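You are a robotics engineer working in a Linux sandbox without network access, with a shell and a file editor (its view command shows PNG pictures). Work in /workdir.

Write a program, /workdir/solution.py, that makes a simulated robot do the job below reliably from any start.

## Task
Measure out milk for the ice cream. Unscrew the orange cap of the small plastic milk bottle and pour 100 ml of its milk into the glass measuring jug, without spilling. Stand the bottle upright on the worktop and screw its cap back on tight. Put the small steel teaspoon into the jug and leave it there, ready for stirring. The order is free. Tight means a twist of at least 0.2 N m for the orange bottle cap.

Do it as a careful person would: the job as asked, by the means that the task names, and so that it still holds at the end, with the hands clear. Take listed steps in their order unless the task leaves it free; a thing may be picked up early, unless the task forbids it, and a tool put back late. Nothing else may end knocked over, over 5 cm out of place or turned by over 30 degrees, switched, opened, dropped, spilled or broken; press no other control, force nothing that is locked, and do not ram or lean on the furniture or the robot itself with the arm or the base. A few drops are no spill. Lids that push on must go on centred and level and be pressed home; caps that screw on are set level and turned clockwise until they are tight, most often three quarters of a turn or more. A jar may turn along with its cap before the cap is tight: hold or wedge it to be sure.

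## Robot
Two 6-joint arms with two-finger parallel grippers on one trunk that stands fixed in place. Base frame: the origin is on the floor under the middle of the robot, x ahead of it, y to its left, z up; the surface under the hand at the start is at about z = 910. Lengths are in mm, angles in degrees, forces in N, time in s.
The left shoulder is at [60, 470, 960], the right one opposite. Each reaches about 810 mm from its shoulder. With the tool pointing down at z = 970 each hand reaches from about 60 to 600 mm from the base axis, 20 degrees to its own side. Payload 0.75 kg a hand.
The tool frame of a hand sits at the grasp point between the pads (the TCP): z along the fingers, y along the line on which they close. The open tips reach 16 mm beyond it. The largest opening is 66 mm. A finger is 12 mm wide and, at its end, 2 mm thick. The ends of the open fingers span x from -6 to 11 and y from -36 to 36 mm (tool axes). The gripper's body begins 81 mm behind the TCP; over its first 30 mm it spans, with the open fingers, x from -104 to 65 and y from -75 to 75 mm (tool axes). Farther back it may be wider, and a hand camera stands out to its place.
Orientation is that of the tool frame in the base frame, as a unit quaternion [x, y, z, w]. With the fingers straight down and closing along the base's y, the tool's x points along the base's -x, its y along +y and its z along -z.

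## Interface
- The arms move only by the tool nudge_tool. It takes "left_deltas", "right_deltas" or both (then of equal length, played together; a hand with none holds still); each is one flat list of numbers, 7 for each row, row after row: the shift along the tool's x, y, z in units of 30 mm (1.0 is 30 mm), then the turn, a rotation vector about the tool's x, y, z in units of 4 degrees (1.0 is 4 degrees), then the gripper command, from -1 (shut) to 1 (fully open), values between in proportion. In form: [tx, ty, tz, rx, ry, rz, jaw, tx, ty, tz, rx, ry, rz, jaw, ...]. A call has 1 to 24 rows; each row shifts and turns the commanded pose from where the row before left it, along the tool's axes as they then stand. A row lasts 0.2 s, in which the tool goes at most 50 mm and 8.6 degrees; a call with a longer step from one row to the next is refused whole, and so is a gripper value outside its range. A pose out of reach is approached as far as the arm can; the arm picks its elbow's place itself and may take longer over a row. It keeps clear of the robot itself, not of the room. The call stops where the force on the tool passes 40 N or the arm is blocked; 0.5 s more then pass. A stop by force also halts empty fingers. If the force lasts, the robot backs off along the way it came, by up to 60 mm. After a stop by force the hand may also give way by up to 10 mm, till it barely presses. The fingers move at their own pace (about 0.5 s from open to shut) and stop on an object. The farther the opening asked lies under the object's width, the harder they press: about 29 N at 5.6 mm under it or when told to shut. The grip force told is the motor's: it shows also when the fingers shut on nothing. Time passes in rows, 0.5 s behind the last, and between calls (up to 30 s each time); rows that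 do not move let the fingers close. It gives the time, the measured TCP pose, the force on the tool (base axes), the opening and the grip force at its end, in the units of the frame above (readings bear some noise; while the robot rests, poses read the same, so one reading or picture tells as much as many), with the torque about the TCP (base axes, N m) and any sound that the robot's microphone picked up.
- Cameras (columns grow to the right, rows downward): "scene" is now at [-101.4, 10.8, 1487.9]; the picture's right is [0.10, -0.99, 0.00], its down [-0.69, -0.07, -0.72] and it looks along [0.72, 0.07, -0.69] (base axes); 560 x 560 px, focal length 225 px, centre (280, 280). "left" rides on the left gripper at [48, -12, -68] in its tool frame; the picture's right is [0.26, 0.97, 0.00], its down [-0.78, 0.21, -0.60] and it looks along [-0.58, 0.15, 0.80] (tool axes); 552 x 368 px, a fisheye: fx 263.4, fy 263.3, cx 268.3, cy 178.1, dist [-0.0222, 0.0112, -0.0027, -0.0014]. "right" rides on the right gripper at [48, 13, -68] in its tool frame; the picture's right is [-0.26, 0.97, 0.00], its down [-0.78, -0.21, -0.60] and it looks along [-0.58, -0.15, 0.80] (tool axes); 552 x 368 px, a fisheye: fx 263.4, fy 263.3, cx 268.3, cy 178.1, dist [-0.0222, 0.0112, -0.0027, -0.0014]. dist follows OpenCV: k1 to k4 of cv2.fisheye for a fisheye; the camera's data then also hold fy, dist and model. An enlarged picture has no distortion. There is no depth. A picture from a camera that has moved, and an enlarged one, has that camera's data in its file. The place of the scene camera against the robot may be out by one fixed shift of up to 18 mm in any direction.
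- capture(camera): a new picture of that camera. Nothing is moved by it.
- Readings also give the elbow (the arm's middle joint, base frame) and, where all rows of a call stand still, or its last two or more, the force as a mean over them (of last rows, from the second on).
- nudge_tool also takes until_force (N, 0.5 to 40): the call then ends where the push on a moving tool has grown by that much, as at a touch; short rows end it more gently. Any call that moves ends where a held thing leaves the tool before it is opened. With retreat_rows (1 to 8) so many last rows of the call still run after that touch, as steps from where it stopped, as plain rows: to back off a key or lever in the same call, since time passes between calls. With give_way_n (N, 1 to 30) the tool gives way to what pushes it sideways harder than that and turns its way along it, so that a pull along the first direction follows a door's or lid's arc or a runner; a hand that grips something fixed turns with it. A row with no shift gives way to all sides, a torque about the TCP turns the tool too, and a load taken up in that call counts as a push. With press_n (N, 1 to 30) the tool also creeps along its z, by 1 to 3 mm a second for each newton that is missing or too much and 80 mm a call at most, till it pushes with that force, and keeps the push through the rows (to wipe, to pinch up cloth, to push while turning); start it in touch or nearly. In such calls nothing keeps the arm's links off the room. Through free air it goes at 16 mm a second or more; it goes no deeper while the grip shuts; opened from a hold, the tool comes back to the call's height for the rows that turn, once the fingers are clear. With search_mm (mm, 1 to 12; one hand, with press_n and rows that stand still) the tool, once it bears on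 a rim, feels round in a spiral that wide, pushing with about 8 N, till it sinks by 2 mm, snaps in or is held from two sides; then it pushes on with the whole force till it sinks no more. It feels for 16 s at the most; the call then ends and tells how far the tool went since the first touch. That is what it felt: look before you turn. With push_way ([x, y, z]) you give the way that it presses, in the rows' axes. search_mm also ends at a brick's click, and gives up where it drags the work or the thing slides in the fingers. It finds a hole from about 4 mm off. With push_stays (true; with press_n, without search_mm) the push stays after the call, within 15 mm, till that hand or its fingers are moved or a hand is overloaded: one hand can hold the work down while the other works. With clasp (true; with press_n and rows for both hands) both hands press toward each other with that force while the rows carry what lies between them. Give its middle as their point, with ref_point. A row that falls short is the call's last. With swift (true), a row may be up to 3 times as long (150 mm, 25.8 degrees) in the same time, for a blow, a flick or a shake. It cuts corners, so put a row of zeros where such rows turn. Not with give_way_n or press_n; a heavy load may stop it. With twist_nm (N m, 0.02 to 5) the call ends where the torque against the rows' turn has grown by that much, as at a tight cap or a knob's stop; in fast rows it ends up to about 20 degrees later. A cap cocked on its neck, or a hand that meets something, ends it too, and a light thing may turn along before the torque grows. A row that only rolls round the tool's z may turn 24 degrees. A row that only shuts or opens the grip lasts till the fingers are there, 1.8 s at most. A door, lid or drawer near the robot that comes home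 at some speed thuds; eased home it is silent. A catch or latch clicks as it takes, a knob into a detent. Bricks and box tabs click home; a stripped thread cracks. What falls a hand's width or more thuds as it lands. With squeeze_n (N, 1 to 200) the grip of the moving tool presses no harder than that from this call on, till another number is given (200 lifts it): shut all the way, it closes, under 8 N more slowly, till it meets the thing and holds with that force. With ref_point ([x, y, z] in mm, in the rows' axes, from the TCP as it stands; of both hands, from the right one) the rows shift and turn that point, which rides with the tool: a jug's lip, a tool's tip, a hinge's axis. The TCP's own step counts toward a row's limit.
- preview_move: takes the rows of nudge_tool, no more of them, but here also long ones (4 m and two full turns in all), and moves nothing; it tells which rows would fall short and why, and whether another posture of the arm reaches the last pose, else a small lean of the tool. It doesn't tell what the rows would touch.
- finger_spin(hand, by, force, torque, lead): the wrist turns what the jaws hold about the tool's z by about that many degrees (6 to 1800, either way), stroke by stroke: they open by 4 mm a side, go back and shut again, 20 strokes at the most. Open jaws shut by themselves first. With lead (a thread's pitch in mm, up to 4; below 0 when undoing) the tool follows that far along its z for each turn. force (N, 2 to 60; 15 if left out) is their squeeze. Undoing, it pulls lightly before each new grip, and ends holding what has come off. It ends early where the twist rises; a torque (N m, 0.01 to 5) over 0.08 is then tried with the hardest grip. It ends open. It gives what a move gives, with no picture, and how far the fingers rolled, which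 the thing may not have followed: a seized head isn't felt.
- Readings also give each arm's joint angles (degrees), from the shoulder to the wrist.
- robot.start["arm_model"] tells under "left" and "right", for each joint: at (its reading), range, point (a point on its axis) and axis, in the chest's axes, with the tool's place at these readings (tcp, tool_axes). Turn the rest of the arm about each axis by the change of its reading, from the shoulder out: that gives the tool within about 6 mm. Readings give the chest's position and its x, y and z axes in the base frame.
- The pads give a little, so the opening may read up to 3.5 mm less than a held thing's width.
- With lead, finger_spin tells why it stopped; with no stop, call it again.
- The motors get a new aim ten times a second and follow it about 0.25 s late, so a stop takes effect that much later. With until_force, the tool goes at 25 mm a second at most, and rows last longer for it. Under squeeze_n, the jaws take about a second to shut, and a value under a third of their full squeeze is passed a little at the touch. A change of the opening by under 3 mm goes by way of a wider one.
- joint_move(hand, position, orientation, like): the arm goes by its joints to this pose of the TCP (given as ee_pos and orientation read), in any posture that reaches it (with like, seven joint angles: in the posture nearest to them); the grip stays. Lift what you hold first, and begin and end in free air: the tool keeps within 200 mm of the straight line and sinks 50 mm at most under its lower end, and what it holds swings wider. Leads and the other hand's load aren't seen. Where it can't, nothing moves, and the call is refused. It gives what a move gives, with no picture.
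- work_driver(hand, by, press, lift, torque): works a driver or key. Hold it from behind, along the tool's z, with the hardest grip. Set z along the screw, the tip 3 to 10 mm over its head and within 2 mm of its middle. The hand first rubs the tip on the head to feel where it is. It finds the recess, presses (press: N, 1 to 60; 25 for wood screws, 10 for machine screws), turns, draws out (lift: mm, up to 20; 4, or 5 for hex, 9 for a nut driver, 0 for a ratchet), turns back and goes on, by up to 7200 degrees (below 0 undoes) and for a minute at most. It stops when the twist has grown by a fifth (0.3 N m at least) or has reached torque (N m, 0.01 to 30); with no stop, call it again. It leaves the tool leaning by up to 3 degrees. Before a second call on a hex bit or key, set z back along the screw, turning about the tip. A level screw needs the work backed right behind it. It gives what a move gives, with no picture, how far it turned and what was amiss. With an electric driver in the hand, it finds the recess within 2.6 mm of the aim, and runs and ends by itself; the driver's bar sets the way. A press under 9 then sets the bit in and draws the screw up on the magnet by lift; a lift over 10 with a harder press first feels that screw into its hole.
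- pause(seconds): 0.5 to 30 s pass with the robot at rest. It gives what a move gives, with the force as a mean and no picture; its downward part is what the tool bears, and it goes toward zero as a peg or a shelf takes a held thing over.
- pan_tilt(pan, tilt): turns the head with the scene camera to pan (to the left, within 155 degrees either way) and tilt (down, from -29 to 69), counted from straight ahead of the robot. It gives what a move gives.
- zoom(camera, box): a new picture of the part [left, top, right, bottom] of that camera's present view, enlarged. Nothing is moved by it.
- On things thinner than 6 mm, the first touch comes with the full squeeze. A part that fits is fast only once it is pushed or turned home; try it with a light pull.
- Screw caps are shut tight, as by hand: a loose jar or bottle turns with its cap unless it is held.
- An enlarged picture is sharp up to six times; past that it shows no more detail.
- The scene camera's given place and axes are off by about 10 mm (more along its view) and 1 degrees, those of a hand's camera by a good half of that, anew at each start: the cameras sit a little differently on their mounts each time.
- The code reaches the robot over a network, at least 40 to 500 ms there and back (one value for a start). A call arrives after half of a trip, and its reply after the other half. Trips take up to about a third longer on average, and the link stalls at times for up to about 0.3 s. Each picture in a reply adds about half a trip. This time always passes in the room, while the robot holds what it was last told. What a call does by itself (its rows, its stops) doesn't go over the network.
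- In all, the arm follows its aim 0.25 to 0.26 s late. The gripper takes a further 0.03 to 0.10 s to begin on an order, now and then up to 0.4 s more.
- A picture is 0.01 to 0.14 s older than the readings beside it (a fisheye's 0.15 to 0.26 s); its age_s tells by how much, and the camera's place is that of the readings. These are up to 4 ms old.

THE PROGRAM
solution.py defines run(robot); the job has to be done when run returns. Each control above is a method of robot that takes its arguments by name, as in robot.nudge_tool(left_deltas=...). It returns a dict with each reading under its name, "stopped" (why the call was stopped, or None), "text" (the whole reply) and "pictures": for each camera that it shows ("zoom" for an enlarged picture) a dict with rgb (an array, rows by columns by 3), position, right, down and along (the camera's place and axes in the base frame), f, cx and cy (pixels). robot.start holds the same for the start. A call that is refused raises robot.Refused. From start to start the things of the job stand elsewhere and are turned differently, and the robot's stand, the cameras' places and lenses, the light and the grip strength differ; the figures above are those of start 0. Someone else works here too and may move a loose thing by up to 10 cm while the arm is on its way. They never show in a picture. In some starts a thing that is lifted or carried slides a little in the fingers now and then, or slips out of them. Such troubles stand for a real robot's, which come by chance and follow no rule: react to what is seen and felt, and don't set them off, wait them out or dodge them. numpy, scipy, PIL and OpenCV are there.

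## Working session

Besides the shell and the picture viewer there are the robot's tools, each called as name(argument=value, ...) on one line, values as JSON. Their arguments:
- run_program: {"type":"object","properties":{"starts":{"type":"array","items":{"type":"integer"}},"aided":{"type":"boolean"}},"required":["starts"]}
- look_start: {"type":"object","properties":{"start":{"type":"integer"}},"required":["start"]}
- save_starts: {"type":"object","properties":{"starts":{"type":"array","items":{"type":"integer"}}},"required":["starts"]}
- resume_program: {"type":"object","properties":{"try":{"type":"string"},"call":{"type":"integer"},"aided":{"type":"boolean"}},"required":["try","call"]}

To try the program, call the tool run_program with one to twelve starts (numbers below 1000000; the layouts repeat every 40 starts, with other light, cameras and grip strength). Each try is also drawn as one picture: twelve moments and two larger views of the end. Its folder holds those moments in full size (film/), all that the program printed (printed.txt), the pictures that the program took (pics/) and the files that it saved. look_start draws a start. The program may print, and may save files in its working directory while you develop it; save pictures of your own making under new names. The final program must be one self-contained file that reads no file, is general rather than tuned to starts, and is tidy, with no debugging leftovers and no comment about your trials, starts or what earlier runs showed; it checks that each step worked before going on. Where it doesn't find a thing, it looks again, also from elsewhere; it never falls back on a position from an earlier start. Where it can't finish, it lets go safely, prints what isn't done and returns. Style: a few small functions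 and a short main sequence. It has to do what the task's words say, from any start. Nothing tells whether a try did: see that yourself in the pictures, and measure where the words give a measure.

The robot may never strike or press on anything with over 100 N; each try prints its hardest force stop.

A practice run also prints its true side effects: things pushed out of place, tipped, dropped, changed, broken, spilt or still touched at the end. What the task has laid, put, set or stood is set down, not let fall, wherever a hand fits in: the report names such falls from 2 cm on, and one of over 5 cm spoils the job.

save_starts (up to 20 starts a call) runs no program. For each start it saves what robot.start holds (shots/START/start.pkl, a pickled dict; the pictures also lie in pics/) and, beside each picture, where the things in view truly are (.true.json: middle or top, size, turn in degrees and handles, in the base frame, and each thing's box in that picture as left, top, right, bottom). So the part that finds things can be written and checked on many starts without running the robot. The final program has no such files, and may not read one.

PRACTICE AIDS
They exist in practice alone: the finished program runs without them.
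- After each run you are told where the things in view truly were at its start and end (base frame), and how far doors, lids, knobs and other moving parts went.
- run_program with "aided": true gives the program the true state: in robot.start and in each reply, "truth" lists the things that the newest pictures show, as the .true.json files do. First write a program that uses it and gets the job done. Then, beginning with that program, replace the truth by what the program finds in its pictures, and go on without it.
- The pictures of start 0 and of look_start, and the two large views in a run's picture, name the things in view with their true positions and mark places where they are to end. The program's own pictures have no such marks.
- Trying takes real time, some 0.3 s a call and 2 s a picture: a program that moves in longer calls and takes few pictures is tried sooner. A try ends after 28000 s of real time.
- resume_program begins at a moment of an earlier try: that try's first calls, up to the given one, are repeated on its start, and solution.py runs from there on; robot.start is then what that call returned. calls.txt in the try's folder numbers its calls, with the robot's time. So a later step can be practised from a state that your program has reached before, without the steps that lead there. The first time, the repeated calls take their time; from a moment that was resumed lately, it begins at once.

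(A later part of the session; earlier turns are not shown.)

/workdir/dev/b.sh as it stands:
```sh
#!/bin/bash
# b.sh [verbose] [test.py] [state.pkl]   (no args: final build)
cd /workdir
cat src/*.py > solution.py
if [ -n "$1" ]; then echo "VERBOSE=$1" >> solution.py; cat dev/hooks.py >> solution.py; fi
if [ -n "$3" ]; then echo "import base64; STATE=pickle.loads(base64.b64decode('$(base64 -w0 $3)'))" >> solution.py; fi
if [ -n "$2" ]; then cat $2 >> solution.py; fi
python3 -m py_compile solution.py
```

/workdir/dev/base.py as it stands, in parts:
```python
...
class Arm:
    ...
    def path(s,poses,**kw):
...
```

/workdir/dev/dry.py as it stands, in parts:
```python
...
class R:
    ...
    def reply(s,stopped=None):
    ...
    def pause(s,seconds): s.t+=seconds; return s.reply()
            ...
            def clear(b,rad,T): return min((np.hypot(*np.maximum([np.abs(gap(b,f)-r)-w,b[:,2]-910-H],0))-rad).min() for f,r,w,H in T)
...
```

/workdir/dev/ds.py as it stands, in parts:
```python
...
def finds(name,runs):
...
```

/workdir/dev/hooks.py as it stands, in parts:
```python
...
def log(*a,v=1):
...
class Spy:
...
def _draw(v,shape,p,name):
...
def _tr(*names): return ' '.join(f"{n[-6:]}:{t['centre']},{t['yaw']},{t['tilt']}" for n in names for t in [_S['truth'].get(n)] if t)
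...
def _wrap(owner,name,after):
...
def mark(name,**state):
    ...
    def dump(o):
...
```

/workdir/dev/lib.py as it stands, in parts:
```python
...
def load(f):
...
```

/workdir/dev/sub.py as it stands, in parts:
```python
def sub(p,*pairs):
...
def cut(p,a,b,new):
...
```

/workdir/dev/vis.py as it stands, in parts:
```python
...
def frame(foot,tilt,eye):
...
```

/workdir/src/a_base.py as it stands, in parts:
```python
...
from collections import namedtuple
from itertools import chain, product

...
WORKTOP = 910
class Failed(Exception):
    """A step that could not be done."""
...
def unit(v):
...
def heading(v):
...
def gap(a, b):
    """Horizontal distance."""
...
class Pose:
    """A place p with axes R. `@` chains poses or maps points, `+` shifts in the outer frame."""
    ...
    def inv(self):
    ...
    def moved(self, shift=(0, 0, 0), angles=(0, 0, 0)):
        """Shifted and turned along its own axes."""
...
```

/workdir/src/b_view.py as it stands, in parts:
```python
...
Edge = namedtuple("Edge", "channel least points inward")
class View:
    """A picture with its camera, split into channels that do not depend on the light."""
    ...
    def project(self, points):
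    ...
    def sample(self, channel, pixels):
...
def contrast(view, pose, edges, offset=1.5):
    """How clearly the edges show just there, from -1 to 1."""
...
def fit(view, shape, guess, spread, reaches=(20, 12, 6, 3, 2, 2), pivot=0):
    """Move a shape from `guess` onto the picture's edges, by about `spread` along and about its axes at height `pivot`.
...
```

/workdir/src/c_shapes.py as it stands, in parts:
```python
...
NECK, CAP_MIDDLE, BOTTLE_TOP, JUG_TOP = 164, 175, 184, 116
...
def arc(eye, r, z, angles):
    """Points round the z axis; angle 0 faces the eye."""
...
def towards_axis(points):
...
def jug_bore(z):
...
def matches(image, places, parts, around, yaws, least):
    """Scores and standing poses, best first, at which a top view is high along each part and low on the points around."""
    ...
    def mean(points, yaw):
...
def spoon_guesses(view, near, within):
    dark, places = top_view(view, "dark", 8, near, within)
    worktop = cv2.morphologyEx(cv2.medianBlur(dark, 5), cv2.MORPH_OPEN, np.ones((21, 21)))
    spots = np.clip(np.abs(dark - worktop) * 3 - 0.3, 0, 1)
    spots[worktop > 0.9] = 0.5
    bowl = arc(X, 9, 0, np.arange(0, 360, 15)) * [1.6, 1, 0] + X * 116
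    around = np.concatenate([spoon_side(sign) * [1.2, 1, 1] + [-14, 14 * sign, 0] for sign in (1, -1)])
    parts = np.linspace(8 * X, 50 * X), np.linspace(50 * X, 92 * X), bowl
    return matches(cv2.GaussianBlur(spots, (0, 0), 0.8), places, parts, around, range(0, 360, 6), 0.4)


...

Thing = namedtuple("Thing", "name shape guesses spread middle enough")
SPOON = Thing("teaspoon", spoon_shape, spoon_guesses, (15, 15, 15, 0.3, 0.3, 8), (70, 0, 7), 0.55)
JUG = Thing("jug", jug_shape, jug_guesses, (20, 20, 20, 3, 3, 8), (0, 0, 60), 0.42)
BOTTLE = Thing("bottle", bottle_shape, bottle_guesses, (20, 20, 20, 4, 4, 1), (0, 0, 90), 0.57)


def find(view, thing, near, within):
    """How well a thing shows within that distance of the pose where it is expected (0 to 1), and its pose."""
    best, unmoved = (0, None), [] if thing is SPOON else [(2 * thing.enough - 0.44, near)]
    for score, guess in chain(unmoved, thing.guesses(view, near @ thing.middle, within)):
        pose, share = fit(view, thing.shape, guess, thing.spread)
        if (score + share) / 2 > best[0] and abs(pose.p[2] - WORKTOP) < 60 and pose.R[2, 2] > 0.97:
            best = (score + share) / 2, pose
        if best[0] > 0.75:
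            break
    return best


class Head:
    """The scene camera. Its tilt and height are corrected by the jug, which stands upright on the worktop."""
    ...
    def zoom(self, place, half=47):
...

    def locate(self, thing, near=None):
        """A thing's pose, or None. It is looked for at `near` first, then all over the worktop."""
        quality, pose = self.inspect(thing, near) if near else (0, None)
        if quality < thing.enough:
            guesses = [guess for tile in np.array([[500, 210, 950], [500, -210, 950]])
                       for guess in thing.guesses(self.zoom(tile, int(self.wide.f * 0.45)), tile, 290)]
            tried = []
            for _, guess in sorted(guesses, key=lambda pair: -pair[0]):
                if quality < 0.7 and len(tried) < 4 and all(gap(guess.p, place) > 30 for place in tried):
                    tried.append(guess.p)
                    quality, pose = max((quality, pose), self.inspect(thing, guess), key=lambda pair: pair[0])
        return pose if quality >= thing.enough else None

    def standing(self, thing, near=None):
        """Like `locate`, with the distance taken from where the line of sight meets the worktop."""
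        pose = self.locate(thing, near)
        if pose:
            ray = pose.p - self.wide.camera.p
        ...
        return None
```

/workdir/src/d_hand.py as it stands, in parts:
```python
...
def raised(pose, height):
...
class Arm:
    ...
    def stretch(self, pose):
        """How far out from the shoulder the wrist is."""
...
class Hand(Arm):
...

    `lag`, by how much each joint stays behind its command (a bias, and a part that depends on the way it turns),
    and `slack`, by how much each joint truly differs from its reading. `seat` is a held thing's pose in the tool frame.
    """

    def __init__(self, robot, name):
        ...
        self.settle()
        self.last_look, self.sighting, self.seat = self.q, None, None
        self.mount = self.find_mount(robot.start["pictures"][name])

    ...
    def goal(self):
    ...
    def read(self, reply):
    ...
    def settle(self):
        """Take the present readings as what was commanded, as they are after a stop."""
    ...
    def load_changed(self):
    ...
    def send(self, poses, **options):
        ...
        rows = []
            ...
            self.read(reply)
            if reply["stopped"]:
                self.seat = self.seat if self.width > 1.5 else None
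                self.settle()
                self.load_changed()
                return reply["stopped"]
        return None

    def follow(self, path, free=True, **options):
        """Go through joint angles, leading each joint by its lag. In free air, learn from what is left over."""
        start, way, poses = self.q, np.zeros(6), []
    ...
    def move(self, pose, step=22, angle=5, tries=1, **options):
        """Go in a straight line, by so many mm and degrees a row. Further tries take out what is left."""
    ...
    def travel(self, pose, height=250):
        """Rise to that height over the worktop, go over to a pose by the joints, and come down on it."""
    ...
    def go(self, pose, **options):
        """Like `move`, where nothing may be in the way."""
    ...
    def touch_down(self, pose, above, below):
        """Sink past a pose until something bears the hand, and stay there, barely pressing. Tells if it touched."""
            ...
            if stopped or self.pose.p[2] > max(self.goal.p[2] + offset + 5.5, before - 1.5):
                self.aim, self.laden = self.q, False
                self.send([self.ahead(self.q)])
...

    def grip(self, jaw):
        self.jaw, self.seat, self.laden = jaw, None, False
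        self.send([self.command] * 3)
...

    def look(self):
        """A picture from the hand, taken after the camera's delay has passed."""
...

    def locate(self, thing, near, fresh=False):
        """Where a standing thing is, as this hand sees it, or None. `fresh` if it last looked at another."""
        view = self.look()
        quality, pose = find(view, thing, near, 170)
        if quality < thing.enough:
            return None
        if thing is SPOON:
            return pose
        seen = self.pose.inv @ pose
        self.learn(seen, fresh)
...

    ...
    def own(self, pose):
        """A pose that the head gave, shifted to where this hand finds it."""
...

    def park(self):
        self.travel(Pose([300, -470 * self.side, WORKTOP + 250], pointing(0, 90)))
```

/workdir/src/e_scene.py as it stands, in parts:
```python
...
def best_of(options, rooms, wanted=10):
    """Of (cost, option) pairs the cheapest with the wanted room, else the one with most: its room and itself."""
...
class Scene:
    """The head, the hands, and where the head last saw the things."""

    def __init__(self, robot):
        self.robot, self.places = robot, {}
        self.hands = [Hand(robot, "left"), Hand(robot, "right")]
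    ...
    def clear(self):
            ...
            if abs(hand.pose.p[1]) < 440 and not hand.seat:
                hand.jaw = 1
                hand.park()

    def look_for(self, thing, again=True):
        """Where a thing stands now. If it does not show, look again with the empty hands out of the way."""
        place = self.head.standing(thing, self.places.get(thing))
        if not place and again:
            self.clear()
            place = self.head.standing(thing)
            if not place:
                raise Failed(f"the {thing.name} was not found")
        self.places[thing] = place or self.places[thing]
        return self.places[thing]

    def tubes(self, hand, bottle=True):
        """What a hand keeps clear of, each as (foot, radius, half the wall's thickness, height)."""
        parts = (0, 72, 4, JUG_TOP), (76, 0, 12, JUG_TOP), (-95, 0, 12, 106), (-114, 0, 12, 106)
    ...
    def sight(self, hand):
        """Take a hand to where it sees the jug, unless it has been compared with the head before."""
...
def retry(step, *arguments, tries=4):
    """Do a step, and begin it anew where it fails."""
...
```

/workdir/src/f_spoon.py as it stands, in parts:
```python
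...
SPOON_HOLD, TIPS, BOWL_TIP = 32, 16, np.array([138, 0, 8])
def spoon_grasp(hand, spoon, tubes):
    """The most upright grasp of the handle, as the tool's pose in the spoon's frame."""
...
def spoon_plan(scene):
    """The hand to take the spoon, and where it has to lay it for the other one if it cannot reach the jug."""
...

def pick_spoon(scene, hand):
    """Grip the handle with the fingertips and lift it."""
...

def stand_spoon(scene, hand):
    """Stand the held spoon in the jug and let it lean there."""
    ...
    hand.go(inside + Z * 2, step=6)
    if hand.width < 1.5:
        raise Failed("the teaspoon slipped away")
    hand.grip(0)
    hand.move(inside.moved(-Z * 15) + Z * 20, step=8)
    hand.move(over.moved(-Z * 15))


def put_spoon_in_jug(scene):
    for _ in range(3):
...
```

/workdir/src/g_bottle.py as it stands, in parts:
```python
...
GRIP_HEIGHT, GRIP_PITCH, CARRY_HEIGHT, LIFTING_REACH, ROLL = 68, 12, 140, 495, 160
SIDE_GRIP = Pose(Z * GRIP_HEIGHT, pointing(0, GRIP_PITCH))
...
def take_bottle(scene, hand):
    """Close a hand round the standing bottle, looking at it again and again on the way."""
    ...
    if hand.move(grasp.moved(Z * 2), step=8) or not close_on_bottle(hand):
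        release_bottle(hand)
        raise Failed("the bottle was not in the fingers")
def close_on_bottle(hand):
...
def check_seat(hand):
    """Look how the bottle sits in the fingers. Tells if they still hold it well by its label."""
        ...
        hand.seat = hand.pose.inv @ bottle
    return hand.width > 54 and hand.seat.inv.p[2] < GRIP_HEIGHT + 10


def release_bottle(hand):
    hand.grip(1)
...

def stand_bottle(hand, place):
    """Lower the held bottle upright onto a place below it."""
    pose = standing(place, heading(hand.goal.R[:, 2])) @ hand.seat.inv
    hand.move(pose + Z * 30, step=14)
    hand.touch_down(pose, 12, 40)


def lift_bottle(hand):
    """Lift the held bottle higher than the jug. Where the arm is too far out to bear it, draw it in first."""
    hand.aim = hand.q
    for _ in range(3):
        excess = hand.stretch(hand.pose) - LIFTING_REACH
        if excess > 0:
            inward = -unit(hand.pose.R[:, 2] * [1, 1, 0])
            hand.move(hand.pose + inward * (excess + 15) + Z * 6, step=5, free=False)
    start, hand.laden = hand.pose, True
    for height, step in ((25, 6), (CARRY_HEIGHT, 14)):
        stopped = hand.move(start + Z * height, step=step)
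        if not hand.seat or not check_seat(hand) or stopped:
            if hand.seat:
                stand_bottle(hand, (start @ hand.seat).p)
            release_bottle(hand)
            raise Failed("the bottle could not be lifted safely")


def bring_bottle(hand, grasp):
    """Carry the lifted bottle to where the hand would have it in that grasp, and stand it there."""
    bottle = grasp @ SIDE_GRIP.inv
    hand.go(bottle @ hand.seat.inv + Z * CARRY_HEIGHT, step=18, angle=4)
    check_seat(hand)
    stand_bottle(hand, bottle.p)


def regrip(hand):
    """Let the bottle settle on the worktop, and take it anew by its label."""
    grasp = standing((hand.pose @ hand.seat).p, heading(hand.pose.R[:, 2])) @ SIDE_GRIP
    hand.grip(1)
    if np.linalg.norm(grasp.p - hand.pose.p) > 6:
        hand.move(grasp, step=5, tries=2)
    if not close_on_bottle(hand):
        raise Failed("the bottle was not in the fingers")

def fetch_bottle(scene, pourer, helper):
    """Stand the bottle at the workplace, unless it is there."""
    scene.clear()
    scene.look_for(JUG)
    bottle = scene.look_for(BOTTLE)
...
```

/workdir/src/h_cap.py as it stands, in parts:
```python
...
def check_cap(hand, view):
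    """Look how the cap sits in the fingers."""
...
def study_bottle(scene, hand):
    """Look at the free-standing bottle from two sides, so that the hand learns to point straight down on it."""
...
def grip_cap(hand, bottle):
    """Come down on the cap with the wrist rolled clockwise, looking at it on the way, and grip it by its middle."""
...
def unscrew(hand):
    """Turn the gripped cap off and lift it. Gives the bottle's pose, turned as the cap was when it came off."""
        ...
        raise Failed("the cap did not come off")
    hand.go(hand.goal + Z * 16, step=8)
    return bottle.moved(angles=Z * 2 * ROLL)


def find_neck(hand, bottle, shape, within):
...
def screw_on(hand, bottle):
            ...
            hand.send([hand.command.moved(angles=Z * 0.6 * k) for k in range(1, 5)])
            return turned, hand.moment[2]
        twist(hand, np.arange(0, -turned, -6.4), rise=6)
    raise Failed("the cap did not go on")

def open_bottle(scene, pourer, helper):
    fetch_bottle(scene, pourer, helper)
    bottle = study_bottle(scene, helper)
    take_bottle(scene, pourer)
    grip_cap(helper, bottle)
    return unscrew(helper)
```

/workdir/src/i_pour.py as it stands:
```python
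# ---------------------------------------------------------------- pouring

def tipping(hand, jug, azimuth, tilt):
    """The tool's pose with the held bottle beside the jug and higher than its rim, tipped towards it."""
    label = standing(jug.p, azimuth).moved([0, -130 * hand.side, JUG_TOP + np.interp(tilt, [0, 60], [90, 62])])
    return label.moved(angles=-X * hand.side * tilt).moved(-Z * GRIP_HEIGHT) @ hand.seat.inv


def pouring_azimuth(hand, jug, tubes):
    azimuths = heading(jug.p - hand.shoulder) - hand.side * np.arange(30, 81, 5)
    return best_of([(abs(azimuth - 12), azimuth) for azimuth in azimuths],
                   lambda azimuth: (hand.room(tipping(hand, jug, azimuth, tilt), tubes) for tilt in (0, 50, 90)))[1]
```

View /tmp/a.png

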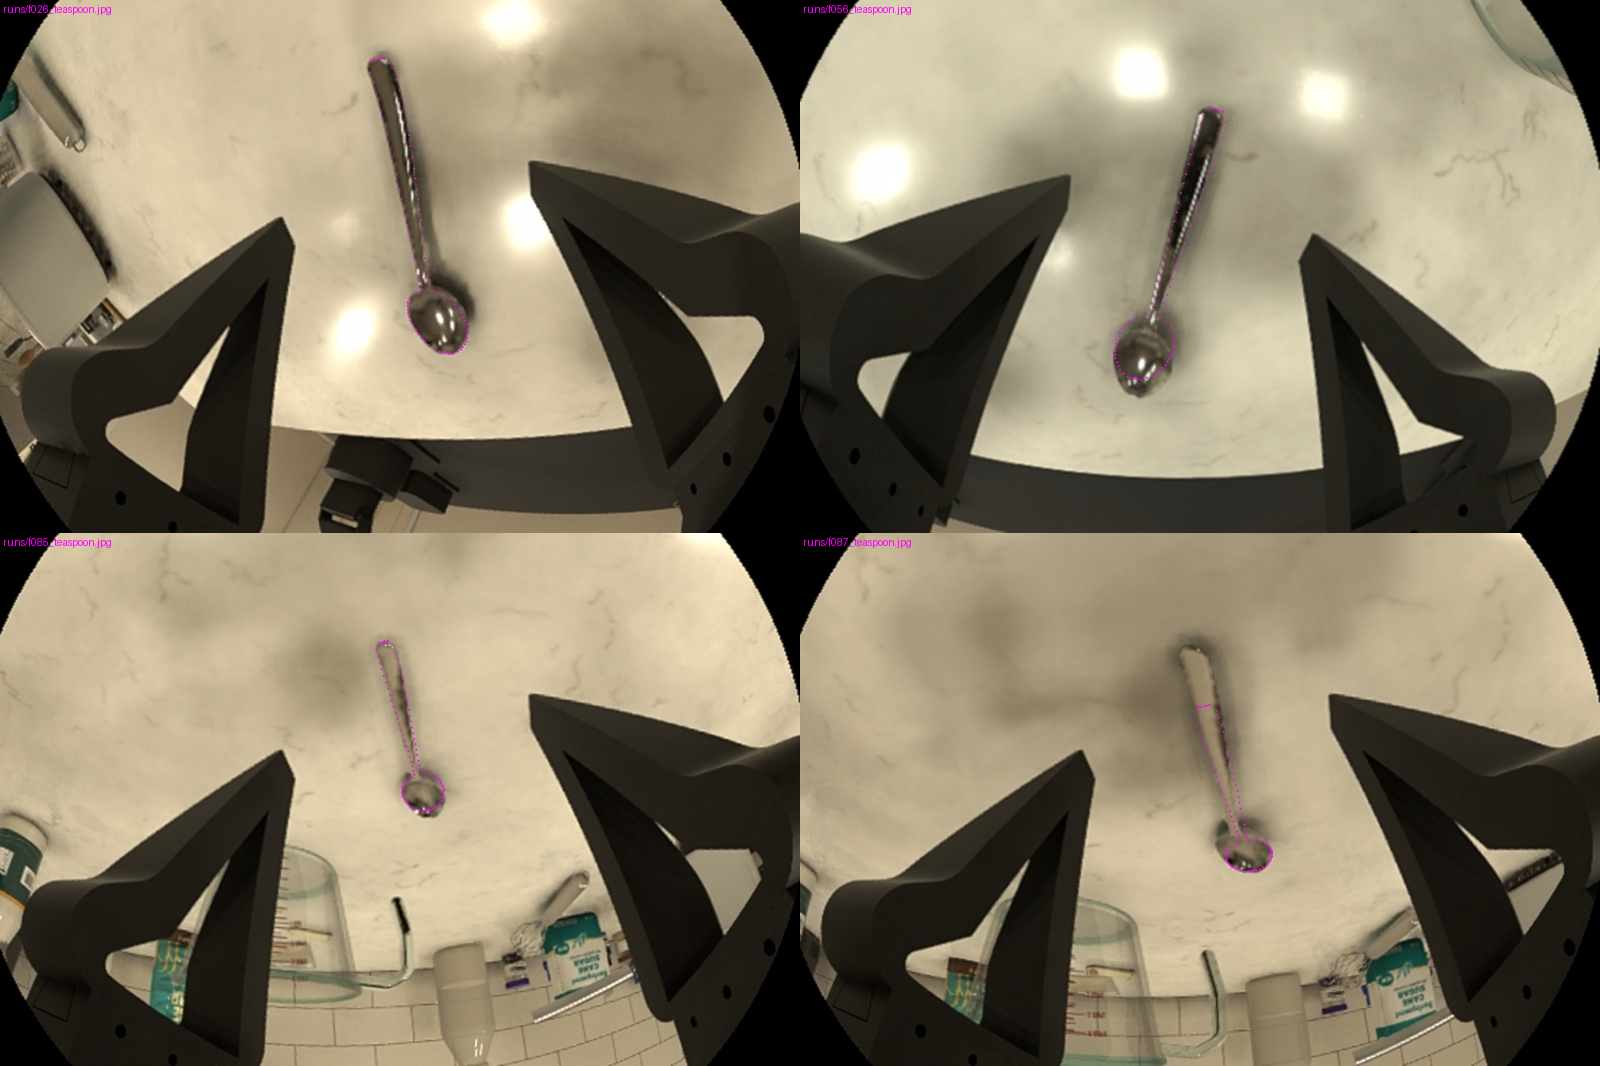

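```bash
cd /workdir && cat > /tmp/s1.py <<'E'
exec(open('/workdir/dev/ds.py').read())
runs=sorted(glob.glob('runs/02[4-9]_start*')+glob.glob('runs/03[0-7]_start*'))
D=[]
for f,v,p,prev,t,q in finds('teaspoon',[r for r in runs if os.path.exists(r+'/log.txt')]):
    if p is None or t is None or gap(p@SPOON.middle,np.array(t[0]))>70: continue
    key=(f.split('/')[1][4:],v.lens is None,tuple(np.round(v.camera.p/8)),t[1])
    if key in [d[0] for d in D]: continue
    g=list(spoon_guesses(v,p@SPOON.middle,120 if v.lens is None else 170))
    D.append((key,f,{'rgb':v.rgb,'f':v.f,'centre':v.centre,'lens':v.lens},(v.camera.p,v.camera.R),(p.p,p.R),t,q,[(s,(k.p,k.R)) for s,k in g]))
pickle.dump(D,open('/tmp/sp2.pkl','wb')); print(len(D))
E
python3 /tmp/s1.py
cat > /tmp/s2.py <<'E'
exec(open('/workdir/dev/lib.py').read())
D=pickle.load(open('/tmp/sp2.pkl','rb'))
def mkview(d,cam):
    pic=dict(rgb=d['rgb'],f=d['f'],cx=d['centre'][0],cy=d['centre'][1],right=X,down=Y,along=Z)
    v=View(pic,Pose(*cam)); v.lens=d['lens']; return v
ims=[]
for key,f,d,cam,p,t,q,G in D:
    if d['lens'] is None: continue
    v=mkview(d,cam); p=Pose(*p); s,g=G[0]; g=Pose(*g)
    def hold(r):
        a=r@[32,0,4]; ray=a-v.camera.p; return g.inv@a-[32,0,4]
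    r2,s2=fit(v,spoon_shape,g,(5,5,4,.3,.3,4),(8,5,3,2))
    print(f[5:-13],t[2],f"g{s:.2f} old{2*q-s:.2f}",hold(p).round(0),f"new{s2:.2f}",hold(r2).round(0),round(heading(g.R[:,0])-t[1]+180)%360-180,round(heading(r2.R[:,0])-t[1]+180)%360-180,len(G) and [round(float(k[0]),2) for k in G[1:]])
E
python3 /tmp/s2.py
```

```text
90
026_start0/f014 0 g0.73 old0.69 [ -4.   4. -11.] new0.68 [ -4.   4. -10.] 4 3 [0.42]
026_start0/f016 0 g0.78 old0.80 [ 7.  2. -7.] new0.80 [ 7.  2. -7.] 4 3 [0.42]
026_start0/f018 0 g0.72 old0.78 [ 9.  3. -6.] new0.78 [ 9.  3. -6.] 4 3 [0.61]
027_start0/f021 0 g0.87 old0.73 [ 13.  -0. -16.] new0.83 [-0. -1. -2.] 4 4 []
027_start0/f023 0 g0.84 old0.78 [ 7.  2. -3.] new0.60 [ 5.  2. -7.] 10 4 [0.63]
027_start26/f024 0 g0.77 old0.83 [ 4. -0. -5.] new0.83 [ 4. -1. -5.] 2 1 []
027_start26/f026 0 g0.85 old0.71 [14.  2. -5.] new0.59 [ 8.  1. -0.] 2 1 [0.48, 0.47]
027_start39/f021 0 g0.51 old0.53 [ 8. -2. -5.] new0.72 [ 6. -2. -3.] 1 1 []
027_start39/f035 0 g0.47 old0.55 [ 23.  -7. -38.] new0.32 [ 1. -2. -9.] 1 4 []
027_start39/f042 0 g0.52 old0.64 [ 14.  -3. -25.] new0.74 [-6. -2. -7.] 1 1 []
027_start39/f044 0 g0.71 old0.63 [ 6.  0. -7.] new0.65 [ 7. -1. -3.] 1 2 [0.57, 0.51]
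027_start39/f046 0 g0.71 old0.83 [12. -1. -6.] new0.78 [ 9. -1. -4.] 1 1 [0.64]
027_start39/f070 5 g0.63 old0.79 [23. -1. -8.] new0.50 [13.  0. -6.] 1 1 [0.51]
027_start39/f072 5 g0.68 old0.70 [ 4.  1. -8.] new0.66 [ 4.  1. -7.] 1 1 [0.56]
028_start0/f022 0 g0.86 old0.72 [ 24.   3. -26.] new0.86 [ 2.  1. -4.] 4 4 []
028_start0/f024 0 g0.82 old0.60 [ 9.  3. -3.] new0.56 [ 7.  3. -2.] 4 3 [0.65]
028_start0/f026 0 g0.79 old0.77 [ 7.  2. -4.] new0.39 [ 8.  3. -7.] 10 7 [0.65]
028_start26/f022 0 g0.85 old0.73 [ 18.   3. -21.] new0.91 [ 1.  1. -4.] 2 1 []
028_start26/f024 0 g0.88 old0.64 [ 3.  4. -4.] new0.60 [ 3.  4. -4.] 2 1 [0.63]
028_start26/f059 3 g0.80 old0.86 [-8.  2. 10.] new0.86 [0. 2. 3.] -1 -3 []
028_start26/f061 3 g0.82 old0.64 [-5.  1. 11.] new0.52 [0. 1. 2.] -1 -3 []
028_start39/f022 0 g0.89 old0.71 [ 3. -2. -2.] new0.70 [ 3. -1. -1.] 1 -1 []
028_start39/f035 18 g0.84 old0.60 [14.  0. -7.] new0.62 [ 8. -0. -1.] -1 1 []
028_start39/f037 18 g0.81 old0.51 [15.  2. -5.] new0.46 [ 9.  3. -8.] -1 0 []
029_start0/f024 0 g0.79 old0.75 [10.  1. -3.] new0.59 [ 9.  1. -9.] 10 4 [0.63]
029_start26/f022 0 g0.85 old0.87 [-0.  1. -5.] new0.89 [-0.  1. -5.] 2 1 []
029_start26/f024 0 g0.77 old0.73 [15.  1. -4.] new0.49 [-1. -2.  4.] -4 1 [0.52]
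029_start26/f059 5 g0.91 old0.67 [-9.  1. 13.] new0.67 [-8.  1. 12.] 0 -3 []
029_start26/f061 5 g0.80 old0.66 [-2. -2. 11.] new0.49 [ 2. -2.  3.] -6 -3 []
029_start39/f022 0 g0.91 old0.69 [ 5. -2. -2.] new0.74 [ 5. -2. -2.] 1 -1 [0.42]
029_start39/f024 0 g0.89 old0.53 [14. -6. -1.] new0.65 [ 8. -3.  2.] -5 -1 [0.46]
029_start39/f048 0 g0.72 old0.88 [20. -2. -7.] new0.63 [5. 1. 2.] 4 2 [0.45]
029_start39/f050 0 g0.72 old0.54 [  6.  -3. -13.] new0.65 [-1. -3. -9.] -2 1 [0.66, 0.52]
030_start1/f024 0 g0.90 old0.72 [-2. -0.  1.] new0.73 [-2. -1.  1.] 2 -1 []
030_start1/f026 0 g0.91 old0.79 [ 5. -2. -0.] new0.78 [ 5. -2. -0.] 2 -1 []
030_start26/f022 0 g0.86 old0.72 [ 20.   3. -23.] new0.87 [ 1.  1. -5.] 2 1 []
030_start26/f026 0 g0.80 old0.70 [12.  3. -5.] new0.63 [ 8.  3. -3.] 2 1 [0.58]
030_start39/f022 0 g0.73 old0.85 [17. -4. -6.] new0.64 [ 4. -2.  0.] 1 1 [0.45]
030_start39/f024 0 g0.71 old0.67 [-6. -1. -4.] new0.69 [-6. -1. -4.] 1 1 [0.68, 0.49]
030_start4/f023 0 g0.63 old0.57 [ 24.  -2. -27.] new0.35 [ 11.  -2. -10.] 3 1 [0.62]
030_start4/f025 0 g0.78 old0.54 [ 24.   0. -10.] new0.48 [ 5.  0. -5.] -3 -2 [0.59, 0.53]
031_start0/f024 0 g0.78 old0.76 [10.  0. -3.] new0.64 [ 8.  1. -8.] 10 4 [0.64]
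031_start15/f023 0 g0.78 old0.72 [13.  0. -8.] new0.48 [-2. -1. -4.] 1 2 []
031_start15/f025 0 g0.75 old0.53 [ 7. -2. -8.] new0.53 [  7.  -2. -11.] 1 2 [0.57]
031_start15/f057 0 g0.60 old0.68 [ 20.  -5. -28.] new0.81 [-10.  -3.   1.] -3 0 [0.59]
031_start15/f059 0 g0.70 old0.62 [-2. -0.  3.] new0.63 [-2.  1.  3.] 3 0 [0.69]
031_start15/f061 0 g0.74 old0.62 [-8. -2.  2.] new0.56 [ 2. -3. -5.] -3 0 [0.63]
031_start15/f081 5 g0.71 old0.93 [-15.  -2.   1.] new0.87 [-14.  -2.  -0.] -1 0 []
031_start15/f083 5 g0.68 old0.70 [-5. -1.  1.] new0.68 [-5. -1.  1.] -1 0 [0.64, 0.57]
031_start26/f059 5 g0.91 old0.71 [-9.  1. 14.] new0.80 [-7.  1. 11.] -1 -3 []
031_start26/f061 5 g0.68 old0.64 [-13.  -0.  15.] new0.57 [-9. -0.  9.] -1 -3 [0.66]
034_start14/f022 0 g0.82 old0.72 [-4. -3.  1.] new0.71 [-4. -3.  1.] -1 0 []
034_start14/f024 18 g0.58 old0.44 [  9.   8. -11.] new0.38 [ 3.  5. -6.] 3 -1 []
034_start14/f032 18 g0.80 old0.76 [12. -2.  2.] new0.63 [ 9. -2. -6.] -4 -2 []
034_start14/f034 18 g0.82 old0.48 [-12.   4.  -1.] new0.56 [  3.   2. -10.] 2 1 []
034_start27/f022 0 g0.87 old0.81 [ 8. -0.  3.] new0.83 [ 8. -0.  3.] -1 -1 []
034_start27/f024 0 g0.90 old0.68 [8. 0. 4.] new0.52 [ 9. -0. -6.] -1 -1 []
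037_start1/f026 0 g0.90 old0.78 [ 5. -2. -0.] new0.79 [ 5. -2. -0.] 2 -1 []
037_start1/f054 18 g0.87 old0.71 [-4.  2. -1.] new0.72 [-4.  2. -1.] 4 2 []
037_start1/f056 18 g0.87 old0.61 [ 12.   3. -11.] new0.56 [0. 1. 0.] 4 2 [0.55]
037_start1/f085 18 g0.78 old0.64 [-5. -1. -7.] new0.66 [-5. -1. -1.] -2 -2 []
037_start1/f087 18 g0.51 old0.43 [ 27.   1. -17.] new0.43 [ 4. -3. -5.] 4 4 []
037_start1/f097 18 g0.56 old0.42 [ 22.  -4. -18.] new0.37 [ 5. -4. -7.] -2 0 []
037_start1/f105 18 g0.74 old0.72 [-11.  -0.   2.] new0.63 [-6. -0. -1.] -2 -2 []
037_start1/f107 18 g0.48 old0.62 [ 32.   2. -18.] new0.40 [13.  2. -9.] -2 -3 []
037_start1/f109 18 g0.69 old0.41 [ 6. -2. -8.] new0.48 [ 3. -1. -7.] -2 -1 []
037_start14/f024 0 g0.88 old0.52 [2. 1. 1.] new0.64 [ 2. -0.  2.] -1 1 []
037_start33/f025 0 g0.66 old0.64 [ 19.   7. -24.] new0.83 [-9.  3. -3.] 1 -1 []
037_start33/f027 0 g0.86 old0.50 [ 1.  3. -2.] new0.51 [ 0.  2. -2.] 1 -1 [0.64]
037_start33/f029 0 g0.67 old0.79 [6. 2. 0.] new0.79 [5. 2. 0.] 1 -1 [0.42]
```

```bash
cd /workdir && cat > /tmp/e.py <<'E'
exec(open('/workdir/dev/sub.py').read())
sub('src/a_base.py','from itertools import','from functools import partial\nfrom itertools import')
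# ---- spoon finding
sub('src/c_shapes.py','''    return matches(cv2.GaussianBlur(spots, (0, 0), 0.8), places, parts, around, range(0, 360, 6), 0.4)
''','''    return matches(cv2.GaussianBlur(spots, (0, 0), 0.8), places, parts, around, range(0, 360, 6), 0.4)
''',
'''Thing = namedtuple("Thing", "name shape guesses spread middle enough")
SPOON = Thing("teaspoon", spoon_shape, spoon_guesses, (15, 15, 15, 0.3, 0.3, 8), (70, 0, 7), 0.55)
JUG = Thing("jug", jug_shape, jug_guesses, (20, 20, 20, 3, 3, 8), (0, 0, 60), 0.42)
BOTTLE = Thing("bottle", bottle_shape, bottle_guesses, (20, 20, 20, 4, 4, 1), (0, 0, 90), 0.57)
''','''Thing = namedtuple("Thing", "name shape guesses spread middle enough")
SPOON = Thing("teaspoon", spoon_shape, spoon_guesses, (10, 8, 4, 0.3, 0.3, 6), (70, 0, 7), 0.55)
JUG = Thing("jug", jug_shape, jug_guesses, (20, 20, 20, 3, 3, 8), (0, 0, 60), 0.42)
BOTTLE = Thing("bottle", bottle_shape, bottle_guesses, (20, 20, 20, 4, 4, 1), (0, 0, 90), 0.57)
''',
'''    for score, guess in chain(unmoved, thing.guesses(view, near @ thing.middle, within)):
        pose, share = fit(view, thing.shape, guess, thing.spread)
''','''    for score, guess in chain(unmoved, thing.guesses(view, near @ thing.middle, within)):
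        pose, share = max((fit(view, thing.shape, guess, thing.spread, reaches)
                           for reaches in ((20, 12, 6, 3, 2, 2), (8, 5, 3, 2))), key=lambda pair: pair[1])
''')
sub('src/d_hand.py','''        if thing is SPOON:
            return pose
''','','''        view = self.look()
        quality, pose = find(view, thing, near, 170)
''','''        quality, pose = find(self.look(), thing, near, 170)
''','''Where a standing thing is, as''','''Where an upright thing is, as''',
'''            if reply["stopped"]:
                self.seat = self.seat if self.width > 1.5 else None
                self.settle()
                self.load_changed()
                return reply["stopped"]
        return None
''','''            if reply["stopped"]:
                self.settle()
                self.load_changed()
                break
        if self.seat and self.width < 1.5:
            self.seat, self.laden = None, False
            raise Failed(f"the {self.name} hand lost its hold")
        return reply["stopped"]
''',
'''    and `slack`, by how much each joint truly differs from its reading. `seat` is a held thing's pose in the tool frame.
''','''    and `slack`, by how much each joint truly differs from its reading. `seat` is a held thing's pose in the tool frame,
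    and `rest` the tool's pose in which a lifted thing can be set down.
''','self.last_look, self.sighting, self.seat = self.q, None, None','self.last_look, self.sighting, self.seat, self.rest = self.q, None, None, None',
'self.aim, self.laden = self.q, False','self.aim, self.laden, self.rest = self.q, False, None',
'self.jaw, self.seat, self.laden = jaw, None, False','self.jaw, self.seat, self.laden, self.rest = jaw, None, False, None',
'''    def look(self):''','''    def release(self):
        """Open the fingers and draw them straight back."""
        self.grip(1)
        self.aim = self.q
        self.move(self.goal.moved(-Z * 36), step=4)
        self.move(self.goal.moved(-Z * (20 if self.goal.R[2, 2] < -0.7 else 120)))

    def look(self):''')
cut('src/e_scene.py','    def look_for','    def look_for','''    def let_go(self):
        """Set down what the hands still hold, the bottle last, and park them."""
        for hand in sorted(self.hands, key=lambda hand: hand.width):
            if hand.seat and hand.rest:
                for pose in (hand.goal, hand.rest):
                    hand.move(raised(pose, 210), step=14, angle=4)
                hand.touch_down(hand.rest, 40, 30)
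            if hand.jaw < 1:
                hand.release()
        self.clear()

''')
sub('src/e_scene.py','self.robot, self.places = robot, {}','self.robot, self.places, self.tilt = robot, {}, 61',
'"""The head, the hands, and where the head last saw the things."""','"""The head, the hands, where the head last saw the things, and how far the bottle has been tipped."""',
'''        self.places[thing] = place or self.places[thing]''','''        self.places[thing] = place or self.places[thing]''')
# ---- spoon
cut('src/f_spoon.py','def pick_spoon','def stand_spoon','''def see_spoon(hand, near):
    """The spoon as a hand sees it. Steel may hardly show, so less will do where it lies as expected."""
    quality, spoon = find(hand.look(), SPOON, near, 170)
    if quality < 0.4 or quality < SPOON.enough and gap(spoon.p, near.p) > 25:
        raise Failed("the hand did not see the teaspoon")
    return spoon


def pick_spoon(scene, hand):
    """Grip the handle with the fingertips and lift it."""
    spoon = hand.own(scene.places[SPOON])
    for back in (100, 45, 45, 45):
        room, grasp = spoon_grasp(hand, spoon, scene.tubes(hand))
        if room < -5:
            raise Failed("there is no room to grip the teaspoon")
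        over = (spoon @ grasp).moved([back / 5, 0, -back])
        (hand.travel if back > 45 or gap(over.p, hand.goal.p) > 70 else hand.go)(over)
        spoon, before = see_spoon(hand, spoon), spoon
        if back == 45 and gap(spoon @ SPOON.middle, before @ SPOON.middle) < 15:
            break
    pose, hand.jaw = standing(spoon.p, heading(spoon.R[:, 0])) @ grasp, -0.2
    hand.touch_down(pose, 14, 22)
    hand.move(hand.goal - Z * 16 * abs(pose.R[2, 1]), free=False)
    hand.grip(-1)
    if hand.move(hand.pose + Z * 40, step=10) or not 1.5 < hand.width < 14:
        lay_down(hand, pose)
        raise Failed("the teaspoon was not in the fingers")
    hand.seat, hand.rest = grasp.inv, pose


def lay_down(hand, pose):
    hand.touch_down(pose, 14, 22)
    hand.grip(-0.2)
    hand.move(pose.moved(-Z * 45))
    hand.jaw = 1


''')
sub('src/f_spoon.py','''    if hand.width < 1.5:
        raise Failed("the teaspoon slipped away")
''','','''    hand.move(over.moved(-Z * 15))
''','''    hand.move(over.moved(-Z * 15))
    hand.park()
''')
cut('src/f_spoon.py','def put_spoon_in_jug',None,'''def jug_floor(scene):
    """How dark the jug's bottom looks, cell by cell."""
    view, jug = scene.head.study_jug(scene.places[JUG])
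    cells = np.array([[x, y, 14] for x, y in product(range(-50, 51, 2), repeat=2) if np.hypot(x, y) < 50])
    return view.sample("dark", view.project(jug @ cells))


def put_spoon_in_jug(scene):
    for _ in range(3):
        scene.let_go()
        scene.look_for(JUG), scene.look_for(BOTTLE), scene.look_for(SPOON)
        empty, (hand, relay) = jug_floor(scene), spoon_plan(scene)
        scene.sight(hand)
        pick_spoon(scene, hand)
        if not relay:
            stand_spoon(scene, hand)
            if np.mean(np.abs(jug_floor(scene) - empty) > 0.3) < 0.015:
                raise Failed("the teaspoon does not show in the jug")
            return
        pose = hand.own(relay) @ hand.seat.inv
        hand.travel(pose + Z * 30)
        lay_down(hand, pose)
    raise Failed("no hand can take the teaspoon to the jug")


''')
sub('src/c_shapes.py','''    def locate(self, thing, near=None):''','''    def study_jug(self, near):
        """An enlarged picture of the jug, and the jug's pose in it."""
        view = self.zoom(near @ JUG.middle)
        quality, jug = find(view, JUG, near, 120)
        if quality < JUG.enough:
            raise Failed("the jug was not seen")
        return view, jug

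    def locate(self, thing, near=None):''')
sub('src/d_hand.py','''    def park(self):
''','''    def park(self):
        self.jaw = -1 if self.seat else 1
''')
sub('src/e_scene.py','''                hand.jaw = 1
''','')
# ---- bottle
cut('src/g_bottle.py','def release_bottle','def fetch_bottle','''def stand_bottle(hand, place):
    """Lower the held bottle upright onto a place below it."""
    pose = standing(place, heading(hand.goal.R[:, 2])) @ hand.seat.inv
    if hand.pose.p[2] > pose.p[2] + 30:
        hand.move(pose + Z * 30, step=14)
    if not hand.touch_down(pose, 12, 40):
        raise Failed("the bottle did not meet the worktop")


def regrip(hand):
    """Let the bottle settle on the worktop, and take it anew by its label."""
    grasp = standing((hand.pose @ hand.seat).p, heading(hand.pose.R[:, 2])) @ SIDE_GRIP
    hand.grip(1)
    if np.linalg.norm(grasp.p - hand.pose.p) > 6:
        hand.move(grasp, step=5, tries=2)
    if not close_on_bottle(hand):
        raise Failed("the bottle was not in the fingers")


def lift_bottle(hand):
    """Lift the held bottle higher than the jug. Where the arm is too far out to bear it, draw it in first."""
    hand.aim = hand.q
    for _ in range(3):
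        excess = hand.stretch(hand.pose) - LIFTING_REACH
        if excess > 0:
            inward = -unit(hand.pose.R[:, 2] * [1, 1, 0])
            hand.move(hand.pose + inward * (excess + 15) + Z * 6, step=5, free=False)
    hand.rest, hand.laden = hand.pose, True
    for height, step in ((25, 6), (CARRY_HEIGHT, 14)):
        stopped = hand.move(hand.rest + Z * height, step=step)
        if not check_seat(hand) or stopped:
            stand_bottle(hand, (hand.rest @ hand.seat).p)
            regrip(hand)
            raise Failed("the bottle slid in the fingers")


def bring_bottle(hand, grasp):
    """Carry the lifted bottle to where the hand would have it in that grasp, and stand it there."""
    bottle = grasp @ SIDE_GRIP.inv
    hand.go(bottle @ hand.seat.inv + Z * CARRY_HEIGHT, step=18, angle=4)
    check_seat(hand)
    stand_bottle(hand, bottle.p)


''')
sub('src/g_bottle.py','release_bottle(hand)','hand.release()','    scene.clear()\n    scene.look_for(JUG)','    scene.let_go()\n    scene.look_for(JUG)',
'        lift_bottle(hand)\n        bring_bottle(hand, side_grasp','        retry(lift_bottle, hand)\n        retry(bring_bottle, hand, side_grasp','GRIP_HEIGHT + 10','GRIP_HEIGHT + 12')
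# ---- cap
sub('src/h_cap.py','''    hand.go(hand.goal + Z * 16, step=8)
    return''','''    hand.go(hand.goal + Z * 16, step=8)
    check_cap(hand, hand.look())
    hand.rest = Pose(standing(bottle.p).p + [0, -90 * hand.side, TIPS], hand.goal.R)
    return''','''            return turned, hand.moment[2]
''','''            hand.rest = None
            return
''')
cut('src/h_cap.py','def open_bottle',None,'''def open_bottle(scene, pourer, helper):
    """Leaves the bottle standing in one hand and its cap in the other. Gives the bottle's pose as that one sees it."""
    fetch_bottle(scene, pourer, helper)
    bottle, place = study_bottle(scene, helper), scene.places[BOTTLE].p
    take_bottle(scene, pourer)
    if gap(scene.places[BOTTLE].p, place) > 10:
        raise Failed("the bottle was moved")
    grip_cap(helper, bottle)
    return unscrew(helper)


''')
s=open('/workdir/src/i_pour.py').read()
open('/workdir/src/i_pour.py','w').write('''# ---------------------------------------------------------------- pouring

MILK, JUG_FLOOR, MENISCUS, MOUTH = 100, 7, 1.4, 180


def milk_in(view, jug):
    """How many ml the jug holds, going by the far edge of the milk's surface."""
    def surface(level):
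        edge = arc(jug.inv @ view.camera.p, jug_bore(level), level + MENISCUS, np.linspace(115, 245, 60))
        return [Edge("bright", 0.02, edge, towards_axis(edge))]

    levels = np.arange(JUG_FLOOR, 40, 0.1)
    clarity = ndimage.gaussian_filter1d([contrast(view, jug, surface(level), 1) for level in levels], 4)
    level = levels[clarity.argmax()] if clarity.max() > 0.42 else JUG_FLOOR
    return np.pi * jug_bore((level + JUG_FLOOR) / 2) ** 2 * (level - JUG_FLOOR) / 1000


def tipping(hand, jug, azimuth, tilt):
    """The tool's pose with the held bottle beside the jug and higher than its rim, tipped towards it."""
    label = standing(jug.p, azimuth).moved([0, -130 * hand.side, JUG_TOP + np.interp(tilt, [0, 60], [90, 62])])
    bottle = label.moved(angles=-X * hand.side * tilt).moved(-Z * GRIP_HEIGHT)
    return Pose(bottle @ (Z * MOUTH), (bottle @ SIDE_GRIP).R).moved(-(hand.seat @ (Z * MOUTH)))


def pouring_azimuth(hand, jug, tubes):
    azimuths = heading(jug.p - hand.shoulder) - hand.side * np.arange(30, 81, 5)
    return best_of([(abs(azimuth - 12), azimuth) for azimuth in azimuths],
                   lambda azimuth: (hand.room(tipping(hand, jug, azimuth, tilt), tubes) for tilt in (0, 50, 90)))[1]


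def dose(scene, hand, tipped):
    """Tip the bottle a little further each time, and let the milk settle in between, until the jug holds enough."""
    while scene.tilt < 95:
        hand.go(tipped(scene.tilt - 12), angle=2)
        scene.robot.pause(seconds=3)
        view, jug = scene.head.study_jug(scene.places[JUG])
        missing = MILK - milk_in(view, jug)
        if missing < 4:
            return MILK - missing
        if gap(scene.head.grounded(jug).p, scene.places[JUG].p) > 12:
            raise Failed("the jug was moved")
        if not check_seat(hand):
            raise Failed("the bottle slid in the fingers")
        scene.tilt += min(missing / 25, STEP)
        hand.go(tipped(scene.tilt), angle=1.5)
        scene.robot.pause(seconds=3)
    raise Failed("the milk was not seen to reach its mark")


def pour_milk(scene, hand, grasp):
    """Lift the open bottle, pour, and stand it again where the hand has it in that grasp. Gives the ml in the jug."""
    retry(lift_bottle, hand)
    jug = hand.own(scene.look_for(JUG, again=False))
    tipped = partial(tipping, hand, jug, pouring_azimuth(hand, jug, scene.tubes(hand, bottle=False)))
    try:
        hand.go(tipped(0), step=18, angle=4)
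        hand.go(tipped(30), angle=3)
        return dose(scene, hand, tipped)
    finally:
        if hand.seat:
            for tilt in (30, 0):
                if (hand.goal @ hand.seat).R[2, 2] < np.cos(np.radians(tilt + 10)):
                    hand.move(tipped(tilt), angle=3)
            retry(bring_bottle, hand, grasp)
            regrip(hand)


'''.replace('MILK, JUG_FLOOR, MENISCUS, MOUTH = 100, 7, 1.4, 180','MILK, JUG_FLOOR, MENISCUS, MOUTH, STEP = 100, 7, 1.4, 180, 2.5'))
cut('src/c_shapes.py','    def standing(self',None,'''    def grounded(self, pose):
        """A pose with its distance taken from where the line of sight meets the worktop."""
        ray = pose.p - self.wide.camera.p
        return standing(pose.p + ray * (WORKTOP - pose.p[2]) / ray[2], heading(pose.R[:, 0]))


''')
cut('src/e_scene.py','    def look_for','    def tubes','''    def look_for(self, thing, again=True):
        """Where a thing stands now. If it does not show, look again with the empty hands out of the way."""
        pose = self.head.locate(thing, self.places.get(thing))
        if not pose and again:
            self.clear()
            pose = self.head.locate(thing)
            if not pose:
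                raise Failed(f"the {thing.name} was not found")
        if pose:
            self.places[thing] = self.head.grounded(pose)
        return self.places[thing]

''')
open('/workdir/src/z_run.py','w').write('''# ---------------------------------------------------------------- the job

def measure_out_milk(scene, to_do):
    jug = scene.look_for(JUG)
    pourer, helper = sorted(scene.hands, key=lambda hand: gap(hand.shoulder, jug.p))
    bottle = retry(open_bottle, scene, pourer, helper)
    to_do.append("close the bottle")
    grasp = standing((pourer.pose @ pourer.seat).p, heading(pourer.pose.R[:, 2])) @ SIDE_GRIP
    helper.park()
    try:
        print(f"The jug holds {retry(pour_milk, scene, pourer, grasp):.0f} ml.")
        to_do.remove("pour the milk")
    except Failed as reason:
        print(f"Giving up on the milk, as {reason}.")
    retry(screw_on, helper, bottle)
    scene.let_go()
    scene.look_for(BOTTLE)
    to_do.remove("close the bottle")


def place_spoon(scene, to_do):
    retry(put_spoon_in_jug, scene)
    to_do.remove("put the teaspoon into the jug")


def run(robot):
    scene, to_do = Scene(robot), ["put the teaspoon into the jug", "pour the milk"]
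    for part in (place_spoon, measure_out_milk):
        try:
            part(scene, to_do)
        except (Failed, robot.Refused) as reason:
            print(f"Giving up, as {reason}.")
            scene.let_go()
    print("Not done: " + "; ".join(to_do) + "." if to_do else "All done.")
''')
E
python3 /tmp/e.py && cat > dev/dry_extra.py <<'E'
Head.locate=lambda s,t,near=None:s.robot.P.get(t); Head.grounded=lambda s,p:p; Head.study_jug=lambda s,near:(s.robot,s.robot.P[JUG])
see_spoon=lambda h,near:h.robot.P[SPOON]
jug_floor=lambda sc:np.array([float(SPOON in sc.robot.P)])
def milk_in(r,jug):
    return r.vol
_ps=R.pause
def _pause(s,seconds):
    s.vol=max(s.vol,(np.degrees(np.arccos(s.P[BOTTLE].R[2,2]))-70)*11); return _ps(s,seconds)
R.pause=_pause
R.Refused=KeyboardInterrupt
E
dev/b.sh && python3 dev/dry.py - "[0,1,14,27,33]"
```

```text
The jug holds 97 ml.
All done.
0 130 322 {'arms': '14@screw_on'} 
The jug holds 97 ml.
All done.
1 128 311 {'jug': '2@stand_spoon', 'arms': '14@screw_on'} 
The jug holds 97 ml.
All done.
14 132 322 {'arms': '14@screw_on'} 
The jug holds 97 ml.
All done.
27 130 315 {'arms': '14@screw_on'} 
The jug holds 97 ml.
All done.
33 130 321 {'arms': '14@screw_on'} 
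```

```bash
cd /workdir && cat >> dev/hooks.py <<'E'
def _milk(r,view,jug):
    log('milk',round(r,1),_tr('small milk bottle'),v=1); _draw(view,lambda eye:[],jug,'milk')
    _S.setdefault('milk',[]).append(round(r))
_wrap(None,'milk_in',_milk)
_wrap(None,'open_bottle',lambda r,scene,p,h:mark('m1',scene=scene,bottle=r))
_wrap(None,'pour_milk',lambda r,scene,h,g:(log('milk',_S['milk'],round(scene.tilt,1),v=0),mark('m2',scene=scene,grasp=g)))
def _jf(r,scene):
    if 'jf' in _S: log('jug floor change',np.mean(np.abs(r-_S['jf'])>.3).round(3),v=1)
    _S['jf']=r
_wrap(None,'jug_floor',_jf)
_wrap(None,'screw_on',lambda r,h,b:log('tight',h.moment,v=0))
_wrap(None,'twist',lambda r,h,a,**k:log('twist',r and r[:30],h.q[5].round(),h.moment,v=1))
_print=print
def print(*a,**k):
    if 'file' not in k and sys._getframe(1).f_code.co_name!='log': _print(f"{_S['t']:6.1f}#{_S['calls']} PRINT",*a,file=_out,flush=True)
    _print(*a,**k)
E
sed -i 's/if r.get(.stopped.): log(.STOPPED.,r\[.stopped.\]\[:110\],v=0)/if r.get("stopped"): log("STOPPED",r["stopped"][:110],v=int("torque" in r["stopped"]))/' dev/hooks.py
dev/b.sh 0
```

```text
(no output)
```

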